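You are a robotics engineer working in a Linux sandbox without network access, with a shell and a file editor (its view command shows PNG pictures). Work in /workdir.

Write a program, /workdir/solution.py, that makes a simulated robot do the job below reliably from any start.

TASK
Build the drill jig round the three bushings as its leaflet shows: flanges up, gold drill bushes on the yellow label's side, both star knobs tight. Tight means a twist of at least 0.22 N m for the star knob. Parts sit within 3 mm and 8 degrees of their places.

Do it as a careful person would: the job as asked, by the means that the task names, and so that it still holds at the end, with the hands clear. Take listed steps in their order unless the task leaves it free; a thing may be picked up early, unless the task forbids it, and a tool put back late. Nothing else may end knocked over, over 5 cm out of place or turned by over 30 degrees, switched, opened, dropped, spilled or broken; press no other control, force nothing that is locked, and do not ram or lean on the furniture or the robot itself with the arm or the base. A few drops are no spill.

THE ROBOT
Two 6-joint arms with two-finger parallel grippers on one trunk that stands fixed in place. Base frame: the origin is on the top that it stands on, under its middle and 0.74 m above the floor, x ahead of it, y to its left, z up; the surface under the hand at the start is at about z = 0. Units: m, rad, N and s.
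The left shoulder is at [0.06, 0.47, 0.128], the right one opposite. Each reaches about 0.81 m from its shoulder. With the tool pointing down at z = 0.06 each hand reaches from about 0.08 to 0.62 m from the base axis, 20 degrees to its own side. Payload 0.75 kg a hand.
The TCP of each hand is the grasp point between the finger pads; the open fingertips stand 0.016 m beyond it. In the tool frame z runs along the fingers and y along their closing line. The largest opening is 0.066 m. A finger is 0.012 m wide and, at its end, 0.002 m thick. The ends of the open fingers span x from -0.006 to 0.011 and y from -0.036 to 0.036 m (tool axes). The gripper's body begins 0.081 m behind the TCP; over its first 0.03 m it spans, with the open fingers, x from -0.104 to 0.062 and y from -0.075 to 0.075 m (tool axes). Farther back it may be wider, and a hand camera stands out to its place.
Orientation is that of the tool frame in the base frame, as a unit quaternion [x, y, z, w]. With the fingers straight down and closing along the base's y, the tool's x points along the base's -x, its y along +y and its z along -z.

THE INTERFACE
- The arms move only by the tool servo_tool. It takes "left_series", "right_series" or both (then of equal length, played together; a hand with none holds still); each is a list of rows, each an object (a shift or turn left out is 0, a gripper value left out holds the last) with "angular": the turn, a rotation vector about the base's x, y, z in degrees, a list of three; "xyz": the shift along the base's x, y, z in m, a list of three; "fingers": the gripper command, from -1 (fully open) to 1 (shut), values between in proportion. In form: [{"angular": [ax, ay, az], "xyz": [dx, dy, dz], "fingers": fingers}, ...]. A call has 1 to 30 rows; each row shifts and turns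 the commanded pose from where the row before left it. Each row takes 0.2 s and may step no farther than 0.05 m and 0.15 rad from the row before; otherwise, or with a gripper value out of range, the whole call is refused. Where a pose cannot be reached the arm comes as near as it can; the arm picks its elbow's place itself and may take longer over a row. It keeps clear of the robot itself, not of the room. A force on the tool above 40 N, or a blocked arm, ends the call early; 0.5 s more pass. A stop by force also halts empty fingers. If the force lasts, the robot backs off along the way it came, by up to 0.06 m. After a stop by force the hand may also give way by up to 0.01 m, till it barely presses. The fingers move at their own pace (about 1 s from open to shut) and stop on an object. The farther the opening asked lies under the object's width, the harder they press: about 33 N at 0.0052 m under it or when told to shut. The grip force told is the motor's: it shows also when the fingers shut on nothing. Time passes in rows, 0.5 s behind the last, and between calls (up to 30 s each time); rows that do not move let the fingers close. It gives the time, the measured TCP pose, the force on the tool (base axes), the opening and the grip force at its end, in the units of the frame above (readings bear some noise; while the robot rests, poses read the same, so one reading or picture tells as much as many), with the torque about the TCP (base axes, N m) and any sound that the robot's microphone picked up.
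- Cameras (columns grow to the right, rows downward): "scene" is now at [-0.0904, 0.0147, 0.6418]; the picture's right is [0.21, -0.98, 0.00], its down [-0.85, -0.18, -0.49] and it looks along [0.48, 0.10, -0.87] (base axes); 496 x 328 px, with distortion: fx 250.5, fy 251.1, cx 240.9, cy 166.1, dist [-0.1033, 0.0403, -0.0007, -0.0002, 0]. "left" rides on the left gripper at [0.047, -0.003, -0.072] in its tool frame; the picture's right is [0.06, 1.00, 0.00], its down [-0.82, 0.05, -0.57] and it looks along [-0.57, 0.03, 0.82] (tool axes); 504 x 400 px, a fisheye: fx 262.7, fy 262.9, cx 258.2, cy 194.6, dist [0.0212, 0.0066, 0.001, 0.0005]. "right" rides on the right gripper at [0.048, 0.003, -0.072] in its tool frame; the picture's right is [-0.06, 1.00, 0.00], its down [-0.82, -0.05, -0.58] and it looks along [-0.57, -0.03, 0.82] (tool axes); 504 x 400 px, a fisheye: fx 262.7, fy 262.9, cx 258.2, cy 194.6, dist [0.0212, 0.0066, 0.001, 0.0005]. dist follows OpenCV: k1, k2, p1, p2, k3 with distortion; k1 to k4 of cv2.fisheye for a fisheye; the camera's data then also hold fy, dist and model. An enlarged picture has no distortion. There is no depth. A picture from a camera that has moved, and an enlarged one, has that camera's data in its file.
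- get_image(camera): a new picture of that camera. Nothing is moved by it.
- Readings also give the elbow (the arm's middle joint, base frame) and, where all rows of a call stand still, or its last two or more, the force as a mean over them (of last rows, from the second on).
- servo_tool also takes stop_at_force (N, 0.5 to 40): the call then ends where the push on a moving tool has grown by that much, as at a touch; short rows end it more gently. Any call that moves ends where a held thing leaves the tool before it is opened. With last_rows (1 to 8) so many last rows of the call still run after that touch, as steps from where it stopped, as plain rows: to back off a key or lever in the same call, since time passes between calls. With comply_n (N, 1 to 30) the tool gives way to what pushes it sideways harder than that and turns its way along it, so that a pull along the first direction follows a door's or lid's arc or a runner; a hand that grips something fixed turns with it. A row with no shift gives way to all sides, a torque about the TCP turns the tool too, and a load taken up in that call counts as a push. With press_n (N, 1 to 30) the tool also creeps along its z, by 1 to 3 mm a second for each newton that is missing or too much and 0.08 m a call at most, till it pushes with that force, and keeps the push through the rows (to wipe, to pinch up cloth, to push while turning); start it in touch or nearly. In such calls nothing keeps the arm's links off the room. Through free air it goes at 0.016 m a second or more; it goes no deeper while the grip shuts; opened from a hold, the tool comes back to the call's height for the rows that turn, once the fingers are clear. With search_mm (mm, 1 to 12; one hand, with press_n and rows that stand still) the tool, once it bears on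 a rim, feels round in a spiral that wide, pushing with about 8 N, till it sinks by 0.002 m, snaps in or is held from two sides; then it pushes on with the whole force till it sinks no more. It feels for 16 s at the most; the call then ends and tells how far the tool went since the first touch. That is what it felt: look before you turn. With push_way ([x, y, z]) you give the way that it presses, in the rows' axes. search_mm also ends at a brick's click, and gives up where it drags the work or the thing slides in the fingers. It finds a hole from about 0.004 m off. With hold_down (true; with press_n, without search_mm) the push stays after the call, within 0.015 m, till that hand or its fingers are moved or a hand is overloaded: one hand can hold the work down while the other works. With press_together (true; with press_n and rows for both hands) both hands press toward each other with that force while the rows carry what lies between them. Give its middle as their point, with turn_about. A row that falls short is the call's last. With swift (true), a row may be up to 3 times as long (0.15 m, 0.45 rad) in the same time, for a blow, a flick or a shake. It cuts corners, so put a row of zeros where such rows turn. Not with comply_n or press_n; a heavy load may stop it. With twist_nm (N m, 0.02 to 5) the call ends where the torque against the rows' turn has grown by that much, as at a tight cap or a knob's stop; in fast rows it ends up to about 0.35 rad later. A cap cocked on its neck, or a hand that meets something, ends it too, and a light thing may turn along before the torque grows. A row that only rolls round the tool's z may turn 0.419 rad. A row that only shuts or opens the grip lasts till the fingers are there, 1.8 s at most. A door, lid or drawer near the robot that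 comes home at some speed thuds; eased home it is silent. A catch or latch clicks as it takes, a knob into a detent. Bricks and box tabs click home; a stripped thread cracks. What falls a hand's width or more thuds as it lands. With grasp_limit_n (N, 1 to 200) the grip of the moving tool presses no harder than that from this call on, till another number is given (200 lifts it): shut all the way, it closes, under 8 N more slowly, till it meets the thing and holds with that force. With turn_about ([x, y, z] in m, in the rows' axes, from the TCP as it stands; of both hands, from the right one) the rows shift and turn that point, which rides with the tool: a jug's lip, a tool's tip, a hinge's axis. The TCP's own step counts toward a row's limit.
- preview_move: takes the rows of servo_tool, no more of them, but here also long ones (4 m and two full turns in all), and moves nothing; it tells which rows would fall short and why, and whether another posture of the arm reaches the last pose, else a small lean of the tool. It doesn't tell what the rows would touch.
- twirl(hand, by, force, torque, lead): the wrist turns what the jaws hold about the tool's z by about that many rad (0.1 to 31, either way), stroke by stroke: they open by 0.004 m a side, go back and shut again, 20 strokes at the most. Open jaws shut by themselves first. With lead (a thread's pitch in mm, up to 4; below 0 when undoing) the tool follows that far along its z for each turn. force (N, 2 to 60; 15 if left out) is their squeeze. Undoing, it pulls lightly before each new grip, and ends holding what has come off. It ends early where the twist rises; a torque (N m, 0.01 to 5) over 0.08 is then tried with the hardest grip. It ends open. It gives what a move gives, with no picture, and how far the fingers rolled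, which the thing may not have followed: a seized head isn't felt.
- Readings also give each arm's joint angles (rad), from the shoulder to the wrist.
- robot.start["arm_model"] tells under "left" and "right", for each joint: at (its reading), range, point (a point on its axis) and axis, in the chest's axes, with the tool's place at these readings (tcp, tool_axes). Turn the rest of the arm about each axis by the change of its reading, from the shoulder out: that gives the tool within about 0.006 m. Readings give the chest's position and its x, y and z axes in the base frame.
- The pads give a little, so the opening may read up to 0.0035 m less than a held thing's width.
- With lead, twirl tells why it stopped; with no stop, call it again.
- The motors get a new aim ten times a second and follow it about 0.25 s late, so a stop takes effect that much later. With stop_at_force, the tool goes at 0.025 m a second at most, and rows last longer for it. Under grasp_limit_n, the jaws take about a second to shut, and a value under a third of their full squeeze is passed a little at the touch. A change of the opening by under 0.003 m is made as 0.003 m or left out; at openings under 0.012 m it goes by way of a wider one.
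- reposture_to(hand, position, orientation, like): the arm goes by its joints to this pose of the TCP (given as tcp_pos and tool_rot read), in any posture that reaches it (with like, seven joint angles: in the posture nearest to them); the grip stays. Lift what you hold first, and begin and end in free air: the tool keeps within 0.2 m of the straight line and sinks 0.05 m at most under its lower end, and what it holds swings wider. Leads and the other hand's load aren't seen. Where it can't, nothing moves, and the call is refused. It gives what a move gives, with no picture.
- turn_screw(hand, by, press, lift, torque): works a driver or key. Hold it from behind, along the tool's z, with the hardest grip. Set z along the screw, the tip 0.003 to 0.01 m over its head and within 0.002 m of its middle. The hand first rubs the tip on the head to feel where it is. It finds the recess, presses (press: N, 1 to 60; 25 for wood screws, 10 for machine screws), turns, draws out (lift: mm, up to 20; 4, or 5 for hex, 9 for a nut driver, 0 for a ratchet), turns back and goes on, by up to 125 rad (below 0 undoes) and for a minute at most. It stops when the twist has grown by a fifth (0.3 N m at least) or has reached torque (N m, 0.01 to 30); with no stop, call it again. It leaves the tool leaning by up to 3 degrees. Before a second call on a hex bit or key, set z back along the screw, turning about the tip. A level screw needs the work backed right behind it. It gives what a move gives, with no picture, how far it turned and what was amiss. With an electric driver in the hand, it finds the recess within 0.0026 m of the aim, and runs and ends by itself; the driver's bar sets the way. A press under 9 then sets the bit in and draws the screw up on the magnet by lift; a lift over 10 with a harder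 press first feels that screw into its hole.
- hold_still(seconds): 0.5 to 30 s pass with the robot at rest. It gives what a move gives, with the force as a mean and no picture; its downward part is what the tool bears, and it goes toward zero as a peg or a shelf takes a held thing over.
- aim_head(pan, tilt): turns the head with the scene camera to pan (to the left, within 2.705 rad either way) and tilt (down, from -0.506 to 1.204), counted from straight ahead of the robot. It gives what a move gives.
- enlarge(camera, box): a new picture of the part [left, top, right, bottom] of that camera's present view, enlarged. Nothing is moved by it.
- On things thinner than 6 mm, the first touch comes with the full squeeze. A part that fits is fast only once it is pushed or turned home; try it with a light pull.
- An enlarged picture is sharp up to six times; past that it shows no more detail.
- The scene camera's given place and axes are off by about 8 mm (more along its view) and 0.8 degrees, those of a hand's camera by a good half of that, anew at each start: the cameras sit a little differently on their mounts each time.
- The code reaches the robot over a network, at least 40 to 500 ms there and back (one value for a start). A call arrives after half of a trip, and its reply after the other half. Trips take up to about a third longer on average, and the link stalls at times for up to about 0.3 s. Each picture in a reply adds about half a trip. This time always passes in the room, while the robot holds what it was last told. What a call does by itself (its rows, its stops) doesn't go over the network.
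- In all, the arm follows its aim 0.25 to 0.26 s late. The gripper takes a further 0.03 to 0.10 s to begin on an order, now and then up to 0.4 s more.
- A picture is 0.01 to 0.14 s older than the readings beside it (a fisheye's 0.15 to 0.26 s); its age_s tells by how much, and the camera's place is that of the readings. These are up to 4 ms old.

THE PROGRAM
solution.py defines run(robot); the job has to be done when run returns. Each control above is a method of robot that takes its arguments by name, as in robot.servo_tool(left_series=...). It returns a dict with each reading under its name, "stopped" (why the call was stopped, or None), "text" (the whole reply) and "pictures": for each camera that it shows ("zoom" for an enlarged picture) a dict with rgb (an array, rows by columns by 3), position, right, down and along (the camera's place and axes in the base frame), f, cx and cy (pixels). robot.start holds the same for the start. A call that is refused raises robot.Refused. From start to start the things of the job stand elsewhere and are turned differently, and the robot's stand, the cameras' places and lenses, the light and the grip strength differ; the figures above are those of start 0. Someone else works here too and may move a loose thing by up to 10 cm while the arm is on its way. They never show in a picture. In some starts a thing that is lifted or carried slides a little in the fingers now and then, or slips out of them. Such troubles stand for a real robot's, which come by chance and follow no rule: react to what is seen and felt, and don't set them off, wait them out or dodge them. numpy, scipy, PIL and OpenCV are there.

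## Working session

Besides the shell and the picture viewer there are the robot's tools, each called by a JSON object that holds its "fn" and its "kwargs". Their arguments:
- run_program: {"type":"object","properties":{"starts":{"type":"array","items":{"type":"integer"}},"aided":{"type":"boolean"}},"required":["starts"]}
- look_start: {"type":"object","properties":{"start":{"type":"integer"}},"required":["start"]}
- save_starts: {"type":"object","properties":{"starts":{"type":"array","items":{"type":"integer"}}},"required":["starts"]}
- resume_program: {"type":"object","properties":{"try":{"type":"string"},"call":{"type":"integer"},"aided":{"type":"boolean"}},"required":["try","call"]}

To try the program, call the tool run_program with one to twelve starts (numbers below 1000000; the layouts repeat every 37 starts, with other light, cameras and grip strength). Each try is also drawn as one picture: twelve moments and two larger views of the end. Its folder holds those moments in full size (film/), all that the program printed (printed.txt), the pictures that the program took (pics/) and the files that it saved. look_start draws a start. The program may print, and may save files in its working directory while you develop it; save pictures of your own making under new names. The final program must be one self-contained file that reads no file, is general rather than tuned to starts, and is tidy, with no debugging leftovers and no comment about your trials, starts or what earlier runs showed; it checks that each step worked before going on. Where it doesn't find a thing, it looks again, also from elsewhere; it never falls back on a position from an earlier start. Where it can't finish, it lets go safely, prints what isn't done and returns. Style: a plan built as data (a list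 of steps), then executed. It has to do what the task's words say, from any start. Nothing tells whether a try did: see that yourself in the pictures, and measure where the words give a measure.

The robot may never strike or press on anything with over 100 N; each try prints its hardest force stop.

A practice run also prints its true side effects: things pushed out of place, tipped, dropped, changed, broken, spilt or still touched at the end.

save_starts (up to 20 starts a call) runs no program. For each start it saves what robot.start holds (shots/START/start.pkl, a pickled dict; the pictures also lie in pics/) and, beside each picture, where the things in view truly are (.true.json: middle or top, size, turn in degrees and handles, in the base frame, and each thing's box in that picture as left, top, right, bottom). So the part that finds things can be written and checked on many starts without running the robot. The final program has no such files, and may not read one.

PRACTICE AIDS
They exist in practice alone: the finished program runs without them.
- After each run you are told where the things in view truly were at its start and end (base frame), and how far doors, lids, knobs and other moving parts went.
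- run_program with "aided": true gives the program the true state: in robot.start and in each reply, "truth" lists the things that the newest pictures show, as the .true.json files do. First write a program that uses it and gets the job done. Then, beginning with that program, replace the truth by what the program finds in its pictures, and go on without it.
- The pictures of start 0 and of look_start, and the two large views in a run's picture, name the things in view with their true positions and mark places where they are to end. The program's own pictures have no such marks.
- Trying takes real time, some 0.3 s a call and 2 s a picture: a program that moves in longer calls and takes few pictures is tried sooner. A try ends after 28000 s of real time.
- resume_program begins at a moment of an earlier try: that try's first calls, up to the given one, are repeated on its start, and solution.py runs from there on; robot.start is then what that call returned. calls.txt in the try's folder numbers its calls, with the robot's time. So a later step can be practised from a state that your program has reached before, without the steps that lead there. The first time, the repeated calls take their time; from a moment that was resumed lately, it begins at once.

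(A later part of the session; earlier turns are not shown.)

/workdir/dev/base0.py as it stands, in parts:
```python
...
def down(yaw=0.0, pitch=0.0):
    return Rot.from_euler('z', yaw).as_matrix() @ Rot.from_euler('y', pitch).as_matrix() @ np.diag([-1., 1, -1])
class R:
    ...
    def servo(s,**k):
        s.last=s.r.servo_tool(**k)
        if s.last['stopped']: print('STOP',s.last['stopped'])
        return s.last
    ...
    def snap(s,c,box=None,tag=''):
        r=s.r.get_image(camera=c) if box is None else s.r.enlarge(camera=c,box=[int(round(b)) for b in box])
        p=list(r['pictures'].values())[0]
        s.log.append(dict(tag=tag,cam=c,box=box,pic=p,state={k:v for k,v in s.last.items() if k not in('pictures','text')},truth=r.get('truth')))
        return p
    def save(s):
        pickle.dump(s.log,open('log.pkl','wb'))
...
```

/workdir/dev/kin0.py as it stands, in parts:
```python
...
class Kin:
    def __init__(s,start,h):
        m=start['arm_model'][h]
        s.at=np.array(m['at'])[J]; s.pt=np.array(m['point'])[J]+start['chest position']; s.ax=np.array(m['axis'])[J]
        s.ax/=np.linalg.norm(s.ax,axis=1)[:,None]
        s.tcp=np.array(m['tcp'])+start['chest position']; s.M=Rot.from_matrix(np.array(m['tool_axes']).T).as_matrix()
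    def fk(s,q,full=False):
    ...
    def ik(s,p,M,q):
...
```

View /workdir/m.png

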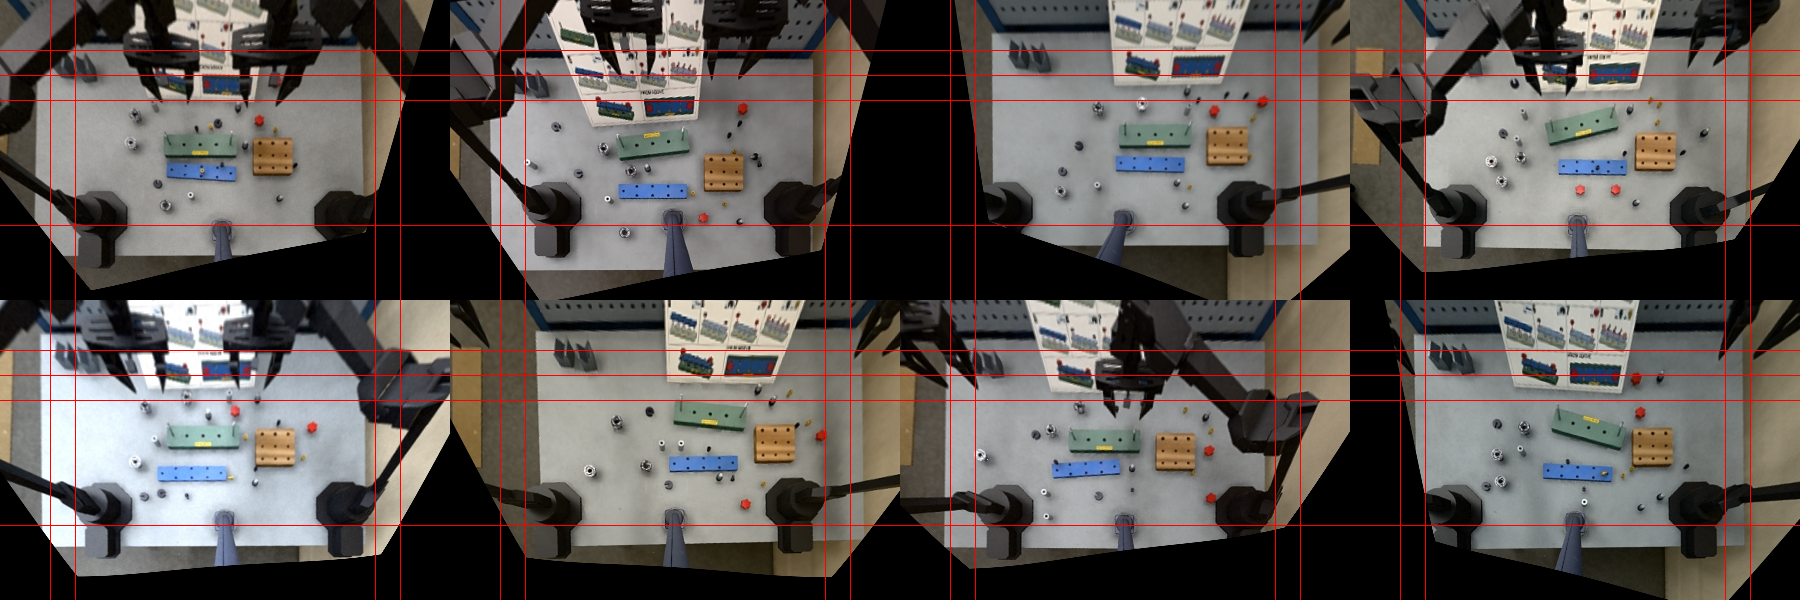

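```bash
mkdir -p /workdir/dev/src; cd /workdir; cat > dev/src/10_geometry.py <<'E'
"""Builds the drill jig round the three bushings, step by step as its leaflet shows."""
import itertools
from dataclasses import dataclass

import cv2
import numpy as np
from scipy.optimize import least_squares
from scipy.spatial.transform import Rotation

MM = 0.001
UP = np.array([0.0, 0.0, 1.0])


# ---------------------------------------------------------------- rigid motions (4 x 4 matrices)

def pose(place=(0, 0, 0), turn=(0, 0, 0)):
    """A rigid motion from a place and a rotation vector or matrix."""
    T = np.eye(4)
    turn = np.asarray(turn, float)
    T[:3, :3] = turn if turn.ndim == 2 else cv2.Rodrigues(turn)[0]
    T[:3, 3] = place
    return T


def standing(x, y, z=0.0, yaw=0.0):
    return pose((x, y, z), (0, 0, yaw))


def inverse(T):
    return pose(-T[:3, :3].T @ T[:3, 3], T[:3, :3].T)


def moved(T, points):
    return np.asarray(points) @ T[:3, :3].T + T[:3, 3]


def shifted(T, shift):
    return pose(T[:3, 3] + shift, T[:3, :3])


def rotvec(matrix):
    return Rotation.from_matrix(matrix[:3, :3]).as_rotvec()


def difference(A, B):
    """Shift and turn, in base axes, that take pose B to pose A."""
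    return np.r_[A[:3, 3] - B[:3, 3], rotvec(A[:3, :3] @ B[:3, :3].T)]


def yaw_of(T):
    return np.arctan2(T[1, 0], T[0, 0])


def lean_of(T):
    return np.arccos(np.clip(T[2, 2], -1, 1))


def wrapped(angle, period=2 * np.pi):
    return (angle + period / 2) % period - period / 2


def unit(v):
    return v / np.maximum(np.linalg.norm(v, axis=-1, keepdims=True), 1e-12)


def norm(v):
    return np.linalg.norm(v, axis=-1)
E
cat > dev/src/20_shapes.py <<'E'


# ---------------------------------------------------------------- shapes

def arc(radius, z, step, centre=(0, 0), span=(0, 2 * np.pi)):
    """Points and tangents along a level arc."""
    n = max(3, int(radius * (span[1] - span[0]) / step))
    a = span[0] + (np.arange(n) + 0.5) / n * (span[1] - span[0])
    return (np.c_[centre[0] + radius * np.cos(a), centre[1] + radius * np.sin(a), np.full(n, z)],
            np.c_[-np.sin(a), np.cos(a), np.zeros(n)])


def line(a, b, step):
    """Points and tangents along a straight edge."""
    a, b = np.asarray(a, float), np.asarray(b, float)
    n = max(1, int(norm(b - a) / step))
    return a + (np.arange(n)[:, None] + 0.5) / n * (b - a), np.tile(unit(b - a), (n, 1))


def joined(curves):
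    return np.vstack([c[0] for c in curves]), np.vstack([c[1] for c in curves])


class Shape:
    """A solid within the box low..high, with the methods inside(points) and edges(eye, step)."""

    def hides(self, points, eye):
        """Which of the points are hidden from the eye by this solid."""
        way = unit(eye - points) + 1e-9
        a, b = (self.low - points) / way, (self.high - points) / way
        enter = np.maximum(np.minimum(a, b).max(1), 0)
        leave = np.maximum(a, b).min(1)
        hidden = leave > enter
        part = np.linspace(0.1, 1, 40) ** 2
        along = enter[hidden, None] + (leave - enter)[hidden, None] * part
        hidden[hidden] = self.inside(points[hidden, None] + along[..., None] * way[hidden, None]).any(1)
        return hidden


class Lathe(Shape):
    """A solid of revolution about z, from its outline of (radius, height) in mm."""
    CELL = 0.1 * MM

    def __init__(self, outline):
        self.outline = np.array(outline, float) * MM
        self.radius, self.height = self.outline.max(0)
        self.low = np.array([-self.radius, -self.radius, 0])
        self.high = np.array([self.radius, self.radius, self.height])
        cells = np.round(self.outline / self.CELL).astype(np.int32) + [0, 3]
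        solid = cv2.fillPoly(np.zeros(cells.max(0)[::-1] + 4, np.uint8), [cells], 1)
        self.section = cv2.erode(solid, np.ones((5, 5))) > 0

    def inside(self, points):
        rows, columns = self.section.shape
        row = np.clip(points[..., 2] / self.CELL + 3.5, 0, rows - 1).astype(int)
        column = np.minimum(np.hypot(points[..., 0], points[..., 1]) / self.CELL + 0.5, columns - 1)
        return self.section[row, column.astype(int)]

    def edges(self, eye, step):
        curves = [arc(r, z, step) for r, z in self.outline if r > 0]
        distance, bearing = np.hypot(eye[0], eye[1]), np.arctan2(eye[1], eye[0])
        for (r0, z0), (r1, z1) in zip(self.outline, self.outline[1:]):
            if z1 - z0 > 3 * MM and r0 == r1 and distance > r0:
                for a in bearing + np.array([-1, 1]) * np.arccos(r0 / distance):
                    x, y = r0 * np.cos(a), r0 * np.sin(a)
                    curves.append(line((x, y, z0), (x, y, z1), step))
        return joined(curves)


class Washer(Lathe):
    """A disc with a slot that opens towards +x."""
    SLOT = 4.6 * MM

    def in_slot(self, points, margin):
        return np.hypot(np.minimum(points[..., 0], 0), points[..., 1]) < self.SLOT + margin

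    def inside(self, points):
        return super().inside(points) & ~self.in_slot(points, 0.2 * MM)

    def edges(self, eye, step):
        points, tangents = super().edges(eye, step)
        keep = ~self.in_slot(points, 0)
        curves = [(points[keep], tangents[keep])]
        mouth = np.sqrt(self.radius ** 2 - self.SLOT ** 2)
        for z in (0, self.height):
            curves.append(arc(self.SLOT, z, step, span=(np.pi / 2, 3 * np.pi / 2)))
            curves += [line((0, y, z), (mouth, y, z), step) for y in (-self.SLOT, self.SLOT)]
        curves += [line((mouth, y, 0), (mouth, y, self.height), step) for y in (-self.SLOT, self.SLOT)]
        return joined(curves)


class Knob(Shape):
    """A six-lobed star, with one lobe towards +x, on a round hub."""

    def __init__(self, hub, radius, wave, bevel, height):
        self.hub, self.radius, self.wave = hub, radius * MM, wave * MM
        self.bevel, self.height = bevel * MM, height * MM
        self.low = np.array([-self.radius, -self.radius, 0])
        self.high = np.array([self.radius, self.radius, self.height])

    def rim(self, angle):
        return self.radius - self.wave * (1 - np.cos(6 * angle))

    def inside(self, points):
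        x, y, z = np.moveaxis(points, -1, 0)
        gap = self.rim(np.arctan2(y, x)) - np.hypot(x, y)
        star = ((np.minimum(gap, self.height - z) > 0.2 * MM) & (z > self.hub.height + 0.2 * MM)
                & (gap + self.height - z > self.bevel + 0.3 * MM))
        return star | self.hub.inside(points)

    def edges(self, eye, step):
        a = np.linspace(0, 2 * np.pi, int(7 * self.radius / step), endpoint=False)
        curves = [self.hub.edges(eye, step)]
        for inset, z in ((0, self.hub.height), (0, self.height - self.bevel), (self.bevel, self.height)):
            r = self.rim(a) - inset
            points = np.c_[r * np.cos(a), r * np.sin(a), np.full(len(a), z)]
            curves.append((points, unit(np.roll(points, -1, 0) - np.roll(points, 1, 0))))
        return joined(curves)


class Slab(Shape):
    """A flat bar along x with holes (x, y, radius), upright studs and a label; sizes in mm."""

    def __init__(self, size, corner, bevel, holes, stud=None, studs=(), label=None):
        self.half = np.array(size[:2]) * MM / 2
        self.height, self.corner, self.bevel = size[2] * MM, corner * MM, bevel * MM
        self.holes = np.array(holes) * MM
        self.stud = stud
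        self.studs = [np.array([x * MM, 0, self.height]) for x in studs]
        self.label = None if label is None else np.array(label) * MM
        self.low = np.r_[-self.half, 0]
        self.high = np.r_[self.half, self.height + (stud.height if stud else 0)]

    def inside(self, points):
        solid = ((np.abs(points[..., :2]) < self.half - 1.2 * MM).all(-1)
                 & (points[..., 2] < self.height - self.bevel - 0.2 * MM))
        for foot in self.studs:
            solid |= self.stud.inside(points - foot)
        return solid

    def edges(self, eye, step):
        (a, b), c, top, bevel = self.half, self.corner, self.height, self.bevel
        curves = []
        for inset, z in ((0, 0), (0, top - bevel), (bevel, top)):
            for s in (-1, 1):
                curves.append(line((c - a, s * (b - inset), z), (a - c, s * (b - inset), z), 2 * step))
                curves.append(line((s * (a - inset), c - b, z), (s * (a - inset), b - c, z), step))
        for x, y, r in self.holes:
            curves += [arc(r, top - HOLE_BEVEL, step / 2, (x, y)), arc(r + HOLE_BEVEL, top, step / 2, (x, y))]
        for foot in self.studs:
            points, tangents = self.stud.edges(eye - foot, step / 2)
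            curves.append((points + foot, tangents))
        if self.label is not None:
            x, y0, y1 = self.label
            corners = [(-x, y0, top), (x, y0, top), (x, y1, top), (-x, y1, top)]
            curves += [line(p, q, step) for p, q in zip(corners, corners[1:] + corners[:1])]
        return joined(curves)
E
cat > dev/src/30_vision.py <<'E'


# ---------------------------------------------------------------- pictures and model fitting

class Picture:
    """A camera picture with its lens and its pose T in the base frame."""

    def __init__(self, data, T=None):
        self.rgb = np.asarray(data["rgb"])
        self.size = np.array(self.rgb.shape[1::-1])
        self.told = pose(data["position"],
                         Rotation.from_matrix(np.c_[data["right"], data["down"], data["along"]]).as_matrix())
        self.T = self.told if T is None else T
        self.f = np.array([data["f"], data.get("fy", data["f"])])
        self.centre = np.array([data["cx"], data["cy"]])
        self.model, self.dist = data.get("model"), data.get("dist")
        self.blockers = []
        logs = cv2.GaussianBlur(np.log(self.rgb.astype(np.float32) + 25), (0, 0), 0.8)
        self.tones = logs @ np.float32([[1 / 3, 1, -0.5], [1 / 3, -1, -0.5], [1 / 3, 0, 1]])
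        self.fields = {}

    def lens(self, points):
        """Pixels of points given in the camera's frame."""
        xy, z = points[..., :2], points[..., 2:]
        if self.model == "fisheye":
            r = norm(xy)[..., None] + 1e-12
            t = np.arctan2(r, z)
            xy = xy / r * t * np.polyval([*self.dist[::-1], 1], t * t)
        else:
            xy = xy / np.maximum(z, MM)
            if self.model == "radial":
                xy = xy * np.polyval([self.dist[1], self.dist[0], 1], (xy * xy).sum(-1, keepdims=True))
        return xy * self.f + self.centre

    def pixels(self, points):
        return self.lens(moved(inverse(self.T), points))

    def rays(self, pixels):
        """Directions, in the base frame, in which the pixels look."""
        xy = (np.asarray(pixels, float) - self.centre) / self.f
        r = norm(xy)[..., None] + 1e-12
        t = r
        if self.model:
            terms = self.dist[::-1] if self.model == "fisheye" else self.dist[1::-1]
            for _ in range(8):
                t = r / np.polyval([*terms, 1], t * t)
        t = t if self.model == "fisheye" else np.arctan(t)
        return np.concatenate([xy / r * np.sin(t), np.cos(t)], -1) @ self.T[:3, :3].T

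    def on_level(self, pixels, z):
        way = self.rays(pixels)
        return self.T[:3, 3] + way * (z - self.T[2, 3]) / np.minimum(way[..., 2:], -0.01)

    def pixel_size(self, point):
        depth = moved(inverse(self.T), point)
        return (norm(depth) if self.model == "fisheye" else max(depth[2], 0.01)) / self.f[0]

    def holds(self, pixels, margin=3):
        return ((pixels >= margin) & (pixels < self.size - 1 - margin)).all(-1)

    def sample(self, image, pixels, how=cv2.INTER_LINEAR):
        grid = np.atleast_3d(pixels).astype(np.float32) if pixels.ndim == 3 else pixels[None].astype(np.float32)
        out = cv2.remap(image, grid[..., 0], grid[..., 1], how, borderMode=cv2.BORDER_REPLICATE)
        return out if pixels.ndim == 3 else out[0]

    def edge_field(self, shrink):
        """Strength (0 to 1) and doubled direction of the edges, as complex numbers."""
        if shrink not in self.fields:
            tones = self.tones
            if shrink > 1:
                tones = cv2.GaussianBlur(tones, (0, 0), 0.4 * shrink)[::shrink, ::shrink]
            slope = cv2.Scharr(tones, cv2.CV_32F, 1, 0) + 1j * cv2.Scharr(tones, cv2.CV_32F, 0, 1)
            field = (slope * slope).sum(-1) / 32 ** 2
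            power = np.abs(field).astype(np.float32)
            floor = 0.015 ** 2 + 4 * np.median(power)
            self.fields[shrink] = (field / (cv2.dilate(power, np.ones((3, 3))) + floor)).astype(np.complex64)
        return self.fields[shrink]

    def visible(self, points):
        """Which of the points no known solid hides."""
        free = np.ones(len(points), bool)
        for shape, T in self.blockers:
            back = inverse(T)
            free &= ~shape.hides(moved(back, points), moved(back, self.T[:3, 3]))
        return free

    def outline(self, shape, T, spacing=4):
        """The shape's edges in view: points in its own frame, their pixels and their normals there."""
        eye = moved(inverse(T), self.T[:3, 3])
        nearest = moved(T, np.clip(moved(inverse(T), self.T[:3, 3]), shape.low, shape.high))
        points, tangents = shape.edges(eye, spacing * norm(nearest - self.T[:3, 3]) / self.f[0])
        keep = self.holds(self.pixels(moved(T, points)))
        keep[keep] = ~shape.hides(points[keep], eye)
        keep[keep] = self.visible(moved(T, points[keep]))
        points, tangents = points[keep], tangents[keep]
        pixels = self.pixels(moved(T, points))
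        along = unit(self.pixels(moved(T, points + 0.1 * MM * tangents)) - pixels)
        return points, pixels, along[:, ::-1] * [-1, 1]

    def nearest_edges(self, pixels, normals, reach):
        """How far along each normal the best edge lies, and whether there is one."""
        t = np.arange(-reach - 1.5, reach + 1.6, 0.5)
        grid = pixels[:, None] + t[:, None] * normals[:, None]
        side = normals[:, None, ::-1] * [-1, 1]
        strip = sum(self.sample(self.tones, grid + k * side, cv2.INTER_CUBIC) for k in (-1, 0, 1)) / 3
        slope, t = norm(strip[:, 2:] - strip[:, :-2]), t[2:-2]
        before, at, after = slope[:, :-2], slope[:, 1:-1], slope[:, 2:]
        merit = (at >= before) * (at > after) * (at > 0.022) * np.minimum(at, 0.08) * np.exp(-(t / reach) ** 2)
        best = np.arange(len(pixels)), merit.argmax(1)
        bend = np.minimum(before[best] - 2 * at[best] + after[best], -1e-6)
        return t[best[1]] + 0.25 * (before[best] - after[best]) / bend, merit[best] > 0


@dataclass
class Fit:
    """A shape's pose as found in a picture."""
    T: np.ndarray
    support: float = 0.0
    count: int = 0
    information: np.ndarray = None


def best_shift(picture, pixels, normals, reach, shrink):
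    """The pixel shift within reach that lays an outline best on the picture's edges, and its score."""
    if len(pixels) < 12:
        return np.zeros(2), 0.0
    r = int(np.ceil(reach / shrink))
    field = np.pad(picture.edge_field(shrink), r + 1)
    windows = np.lib.stride_tricks.sliding_window_view(field, (2 * r + 1, 2 * r + 1))
    total = np.zeros((2 * r + 1, 2 * r + 1), np.complex64)
    turns = ((normals[:, 0] - 1j * normals[:, 1]) ** 2).astype(np.complex64)
    for (x, y), turn in zip(np.round(pixels / shrink).astype(int) + 1, turns):
        total += turn * windows[y, x]
    row, column = np.unravel_index(total.real.argmax(), total.shape)
    return (np.array([column, row]) - r) * float(shrink), total.real[row, column] / len(pixels)


def slide_onto(picture, shape, T, reach, plane=UP):
    """Slides the shape in a plane, by up to reach (m), to where it suits the picture best."""
    middle = moved(T, (shape.low + shape.high) / 2)
    size = picture.pixel_size(middle)
    shrink = int(np.clip(round(max(reach / size / 25, 0.3 * MM / size)), 1, 4))
    _, pixels, normals = picture.outline(shape, T, 2 + 2 * shrink)
    shift, score = best_shift(picture, pixels, normals, reach / size, shrink)
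    way = picture.rays(picture.pixels(middle) + shift)
    eye = picture.T[:3, 3]
    return shifted(T, eye + way * ((middle - eye) @ plane) / (way @ plane) - middle), score


def refine(picture, shape, T, slack, reaches=(5, 3, 2, 1.5)):
    """Fits the shape to the picture's edges. slack is the covariance of its shift and turn (base axes)."""
    root = np.linalg.cholesky(slack + 1e-12 * np.eye(6))
    x = np.zeros(6)

    def placed(x):
        d = root @ x
        return pose(T[:3, 3] + d[:3], pose(turn=d[3:])[:3, :3] @ T[:3, :3])

    for reach in reaches:
        points, pixels, normals = picture.outline(shape, placed(x))
        if len(points) < 12:
            return Fit(T)
        offsets, found = picture.nearest_edges(pixels, normals, reach)
        world = moved(placed(x), points)
        arms = world - placed(x)[:3, 3]
        pull = np.stack([((picture.pixels(world + 1e-5 * e) - pixels) * normals).sum(1) for e in np.eye(3)], 1)
        jacobian = np.c_[pull, np.cross(arms, pull)] / 1e-5
        A, dx = jacobian @ root, np.zeros(6)
        for spread in np.linspace(reach / 2, max(reach / 4, 0.5), 5):
            weight = found / (1 + ((offsets - A @ dx) / spread) ** 2) ** 2 * min(1, 100 / len(points)) / spread ** 2
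            dx = np.linalg.solve(A.T * weight @ A + np.eye(6), A.T * weight @ offsets - x)
        x = x + dx
    close = found & (np.abs(offsets - A @ dx) < 1)
    return Fit(placed(x), close.mean(), int(close.sum()), jacobian.T * weight @ jacobian)


def slack(shift, turn, axes=np.eye(3)):
    """A covariance from the spreads of shift (mm) and turn (degrees) along the given axes."""
    frame = np.kron(np.eye(2), axes[:3, :3])
    return frame @ np.diag(np.r_[np.array(shift) * MM, np.radians(turn)] ** 2) @ frame.T
E
cat > dev/mk.sh <<'E'
#!/bin/bash
# concatenates the sources into dev/lib.py
cd /workdir; cat dev/src/*.py > dev/lib.py
E
chmod +x dev/mk.sh; dev/mk.sh
cat > dev/util.py <<'E'
import sys, json, pickle, glob
sys.path.insert(0,'/workdir/dev')
import lib
from lib import *
np.set_printoptions(precision=4, suppress=True, linewidth=200)
def load(path):
    d=json.load(open(path.replace('.png','.json'))); d['rgb']=cv2.imread(path)[...,::-1].copy(); return d
def draw(pic,items,scale=1,gain=1.0,spacing=5):
    im=cv2.resize(pic.rgb,None,fx=scale,fy=scale,interpolation=cv2.INTER_CUBIC)
    if gain!=1: im=(255*(im/255.)**(1/gain)).astype(np.uint8)
    im=np.ascontiguousarray(im)
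    for shape,T in items:
        for u in pic.outline(shape,T,spacing)[1]:
            cv2.circle(im,tuple(np.round(((u+.5)*scale-.5)*8).astype(int)),5,(0,255,0),-1,cv2.LINE_AA,3)
    return im
def sheet(ims,cols,out='/workdir/m.png'):
    h=max(i.shape[0] for i in ims); w=max(i.shape[1] for i in ims)
    W=np.zeros((h*((len(ims)+cols-1)//cols),w*cols,3),np.uint8)
    for k,i in enumerate(ims): W[h*(k//cols):h*(k//cols)+i.shape[0],w*(k%cols):w*(k%cols)+i.shape[1]]=i
    cv2.imwrite(out,W[...,::-1])
E
cat > dev/prof.py <<'E'
from util import *
from kin0 import Kin
lib.HOLE_BEVEL=0.001
st=pickle.load(open('/workdir/shots/1/start.pkl','rb'))
K={h:Kin(st,h) for h in('left','right')}
X={'left':np.array([0.4,2.5,-9.9,-1.5,10.,-7.4,-1.6,-1.2,4.8,-5.2,-2.9,-1.])/1000,'right':np.array([13.1,4.3,0.9,-22.5,-38.7,-27.3,1.1,-0.4,5.2,4.2,2.4,0])/1000}
def corr(path,h):
    p=Picture(load(path)); p0=Picture(st['pictures'][h]); k=K[h]
    a,M=k.fk(k.at); mount=inverse(pose(a,M))@p0.told
    T=p.told@inverse(mount); az=np.arctan2(T[1,3]-k.pt[0,1],T[0,3]-.06)*k.ax[0,2]
    q=k.ik(T[:3,3],T[:3,:3],[az,0,1.7,0,1.2,k.ax[5,2]*0+0.0]); x=X[h]
    a,M=k.fk(q+x[:6]); p.T=pose(a,M)@shifted(mount,x[6:9])@pose(turn=x[9:]); return p
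R4='/workdir/runs/004_start1/pics/%03d_zoom.png'; R6='/workdir/runs/006_start1/pics/%03d_zoom.png'
def lying(c,yaw,h): return pose(c,pose(turn=(0,0,np.radians(yaw)))[:3,:3]@pose(turn=(0,np.pi/2,0))[:3,:3])@pose((0,0,-h/2))
jobs={
 'spigot':(lambda r1,z1,z2,r2,c1,c2,c3:Lathe([(0,0),(r1-c1,0),(r1,c1),(r1,z1),(12,z1),(12,z2-c2),(12-c2,z2),(r2,z2),(r2,44-c3),(r2-c3,44),(0,44)]),[5.7,14,24,7.7,1,1,2],
    [(R6%32,'left',standing(.209,.098)),(R4%15,'left',standing(.209,.098)),(R4%33,'right',lying([.26,-.33,.012],-84,.044))]),
 'pillar':(lambda rb,c1,c2,h:Lathe([(rb,0),(11,0),(11,h-c1),(11-c1,h),(rb+c2,h),(rb,h-c2)]),[4.5,.6,1.3,36.5],[(R6%38,'left',standing(.087,.249)),(R4%18,'left',standing(.087,.249))]),
 'bush':(lambda r1,z1,c1,c2,rb,c3,h:Lathe([(rb,0),(r1-c1,0),(r1,c1),(r1,z1),(7.5,z1),(7.5,h-c2),(7.5-c2,h),(rb+c3,h),(rb,h-c3)]),[4.3,10,1,1,2.5,1.4,21],
    [(R6%51,'right',standing(.389,-.265)),(R6%64,'right',standing(.114,-.079)),(R4%39,'right',standing(.278,-.244)),(R4%36,'right',lying([.233,-.346,.0075],195,.021))]),
 'washer':(lambda c1,h:Washer([(0,0),(17,0),(17,h-c1),(17-c1,h),(0,h)]),[1,9],[(R6%44,'left',standing(.382,.463,0,np.radians(-125))),(R4%23,'left',standing(.382,.463,0,np.radians(-125)))]),
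 'bushing':(lambda r1,z1,c1,rb,c2:Lathe([(rb,0),(r1,0),(r1,z1),(22,z1),(22,26-c1),(22-c1,26),(rb+c2,26),(rb,26-c2)]),[15,20,1,8,1.5],[(R6%20,'left',standing(.284,.268)),(R4%11,'left',standing(.284,.268))]),
 'knob':(lambda r1,z1,R,w,b:Knob(Lathe([(0,0),(r1,0),(r1,z1),(0,z1)]),R,w,b,26),[9,14,19,2,1.5],[(R6%57,'right',standing(.443,-.275,0,np.radians(147))),(R4%43,'right',standing(.443,-.275,0,np.radians(147)))]),
}
if __name__=='__main__':
  ims=[]
  for name in sys.argv[1:]:
    mk,g,views=jobs[name]; g=np.array(g,float)
    pics=[corr(f,h) for f,h,T in views]; Ts=[T for f,h,T in views]
    for i,p in enumerate(pics):
        cands=[Ts[i]@pose(turn=(0,0,a)) for a in (np.radians(np.arange(0,360,8)) if name in('washer','knob') else [0])]
        Ts[i]=max((slide_onto(p,mk(*g),T,0.012) for T in cands),key=lambda t:t[1])[0]
    sl=slack((5,5,3),(1,1,10 if name in('washer','knob') or 1 else 0))
    def ev(g,reach,upd=False):
        tot=0
        for i,p in enumerate(pics):
            f=refine(p,mk(*g),Ts[i],sl,(reach,max(reach/2,2)))
            if upd: Ts[i]=f.T
            _,u,n=p.outline(mk(*g),f.T,2); d,ok=p.nearest_edges(u,n,reach); tot+=(ok*np.exp(-(d/(reach/3))**2)).mean()
        return tot
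    for reach,stp in((10,.6),(8,.4),(6,.3),(4,.15),(3,.1),(3,.05)):
        ev(g,reach,True); best=ev(g,reach,True)
        for j in range(len(g)):
            for sg in(1,-1):
                while True:
                    g2=g.copy(); g2[j]+=sg*stp
                    if g2[j]<0.2: break
                    e=ev(g2,reach)
                    if e<=best: break
                    g,best=g2,e
    ev(g,3,True)
    print(name,g.round(2),best/len(pics),[(T[:3,3]*1000).round(1) for T in Ts])
    ims+=[draw(p,[(mk(*g),T)],gain=1.5)[::-1,::-1] for p,T in zip(pics,Ts)]
  sheet(ims,4 if len(ims)>6 else 3)
E
cd dev; time python3 prof.py spigot pillar bush
```

```text
spigot [ 6.1  14.5  23.95  7.75  1.2   0.55  2.05] 0.7220737119986095 [array([210.2,  97.5,   1.5]), array([209.8,  97.6,   0.5]), array([ 260.8, -306.3,   12.5])]
pillar [ 4.25  0.55  1.3  35.85] 0.7906323635789483 [array([ 87.5, 248.7,   2.4]), array([ 87.1, 248.8,   2.2])]
bush [ 4.35 11.1   0.75  1.    1.7   1.7  21.05] 0.665200279476226 [array([ 393.5, -261.4,    0.1]), array([115.3, -79.2,   2.5]), array([ 283. , -241.1,   -1.1]), array([ 248.7, -341. ,    8. ])]
real	0m10.579s
user	0m10.555s
sys	0m0.124s
```

View /workdir/m.png

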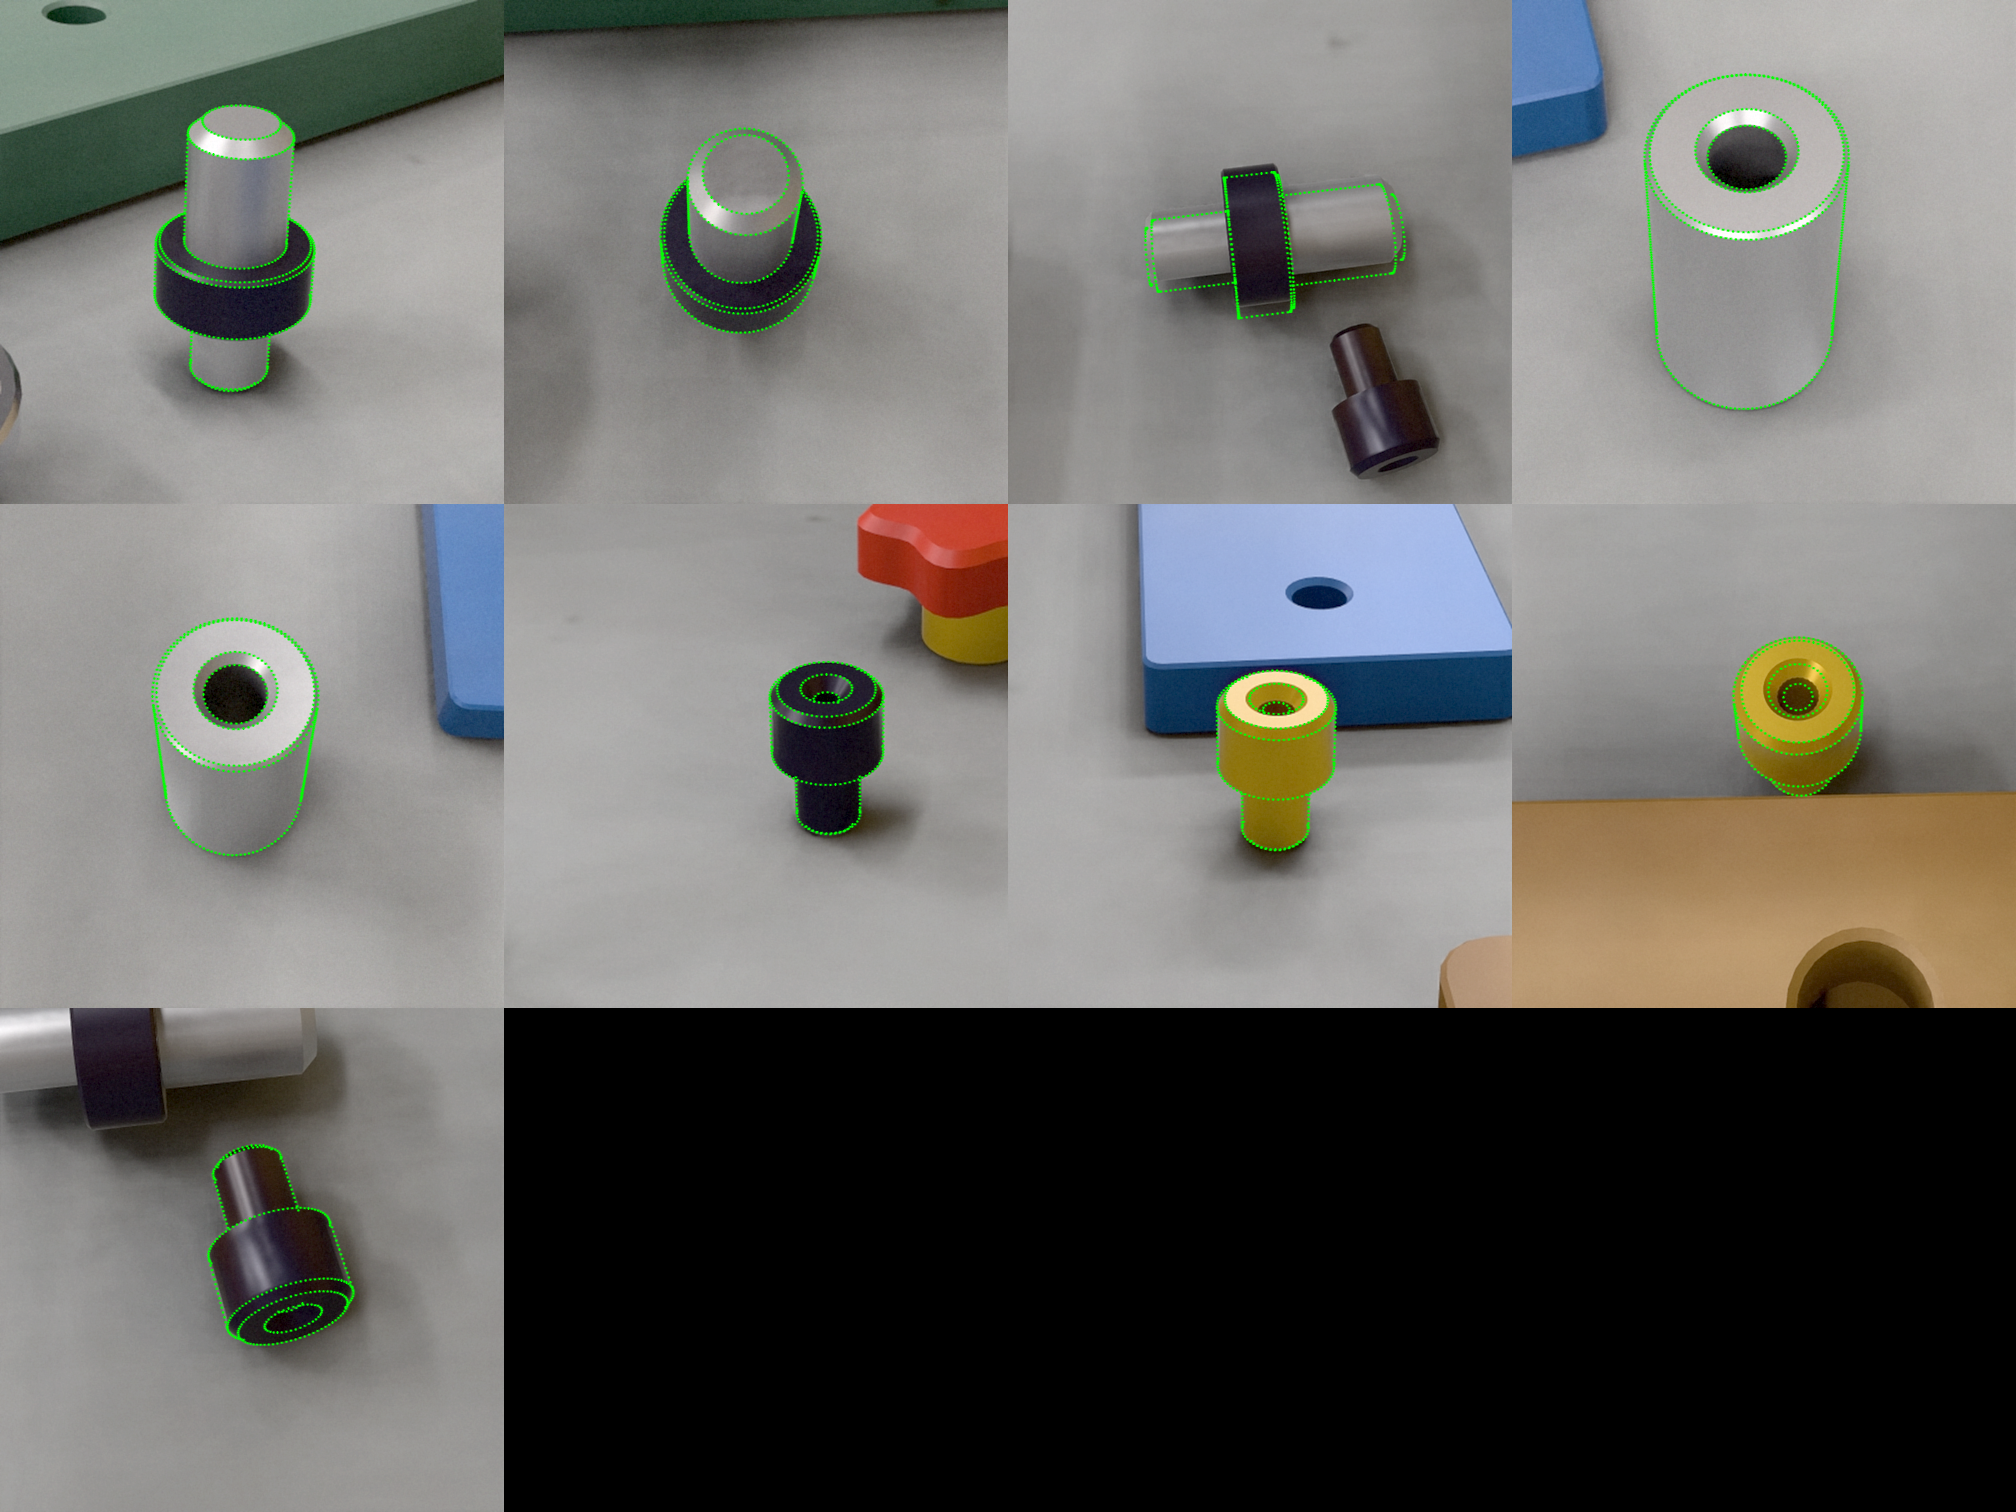

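```bash
cd /workdir/dev; time python3 prof.py washer bushing knob
```

```text
washer [1. 9.] 0.655113021226071 [array([384.3, 463.9,   1.8]), array([383.6, 463.6,   1. ])]
bushing [14.05 20.45  0.8   7.9   1.55] 0.747190986578444 [array([285.6, 266.9,   2. ]), array([285.2, 267.8,   1.3])]
knob [ 8.8  15.9  19.3   1.95  1.85] 0.7506449725948211 [array([ 441.5, -272.8,    1.9]), array([ 445.9, -272.6,    0.7])]
real	0m7.088s
user	0m7.143s
sys	0m0.084s
```

View /workdir/m.png

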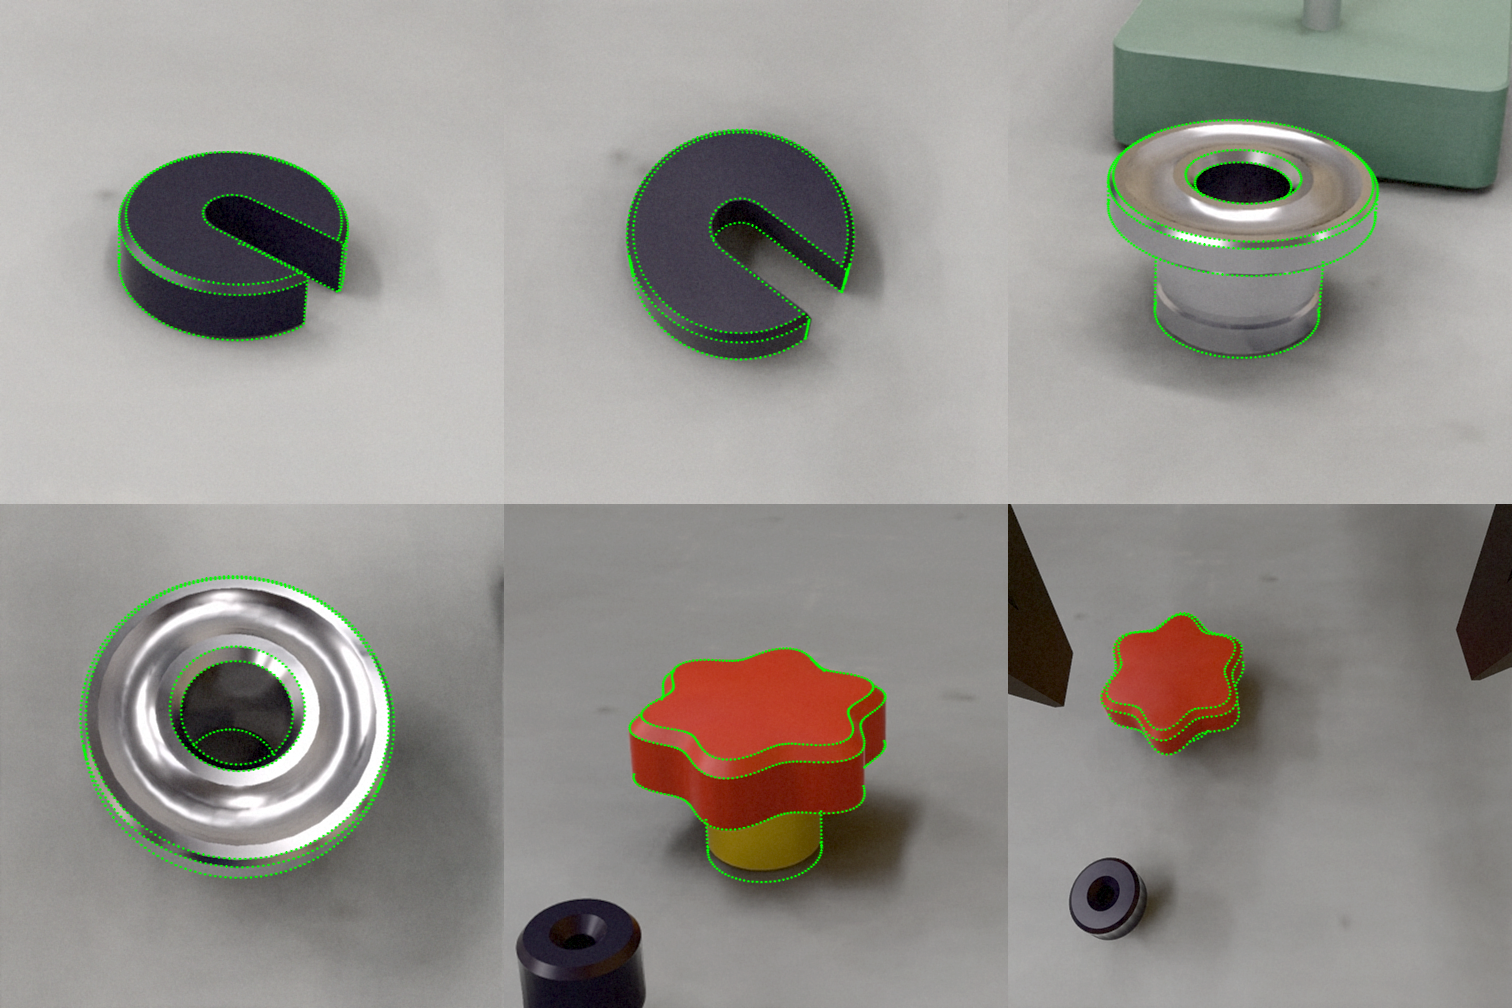

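```bash
cd /workdir; (cat dev/base0.py; sed -n '4,$p' dev/kin0.py; cat) > solution.py <<'E'
def run(robot):
    r=R(robot); t0=time.time()
    K={h:Kin(robot.start,h) for h in('left','right')}
    def Q(h):
        p,M=r.pose(h); return K[h].ik(p,M,np.array(r.last[h+'_joint angles'])[J])
    def jgo(qs,n):
        rows={}
        for h,q in qs.items():
            p,M=K[h].fk(q); p0,M0=r.cmd[h]; v=Rot.from_matrix(M@M0.T).as_rotvec()
            n=max(n,int(np.linalg.norm(p-p0)/.04)+1,int(np.linalg.norm(v)/.12)+1)
            rows[h]=(p-p0,v); r.cmd[h]=(p,M)
        r.servo(**{h+'_series':[{'xyz':list(a/n),'angular':list(np.degrees(v)/n)}]*n for h,(a,v) in rows.items()})
    out=[]
    for x,y,z in((0.3,0.45,0.2),(0.3,0.2,0.16),(0.3,0.03,0.2)):
        qs={h:K[h].ik(np.array([x,sg*(y if h=='left' else max(y,0.16)),z]),down(-sg*0.3),Q(h)) for h,sg in(('left',1),('right',-1))}
        jgo(qs,3)
        for sgs in([1,1,1,1,1,1],[-1,-1,-1,-1,-1,-1],[1,1,-1,1,-1,-1],[-1,-1,1,-1,1,1]):
            sgs=np.array(sgs)
            jgo({h:q-0.06*sgs for h,q in qs.items()},3)
            jgo(qs,8)
            for h in qs:
                print(h,x,y,sgs,((qs[h]-Q(h))*1000).round(1),r.last[h+'_force']); out.append((h,qs[h],sgs,Q(h)))
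    pickle.dump(out,open('fric.pkl','wb'))
    jgo({h:K[h].ik(np.array([0.33,sg*0.47,0.26]),down(),Q(h)) for h,sg in(('left',1),('right',-1))},3)
    for pan,tilt in((0.45,1.0),(-0.45,1.0)):
        r.last=robot.aim_head(pan=pan,tilt=tilt)
        p=r.snap('scene',tag='wide')
        for j in range(3):
            for i in range(3):
                x0=(40 if pan>0 else 116)+i*100; y0=70+j*72
                r.snap('scene',[x0,y0,x0+140,y0+92],'tile')
    print(time.time()-t0)
    r.save()
E
```

```text
(no output)
```

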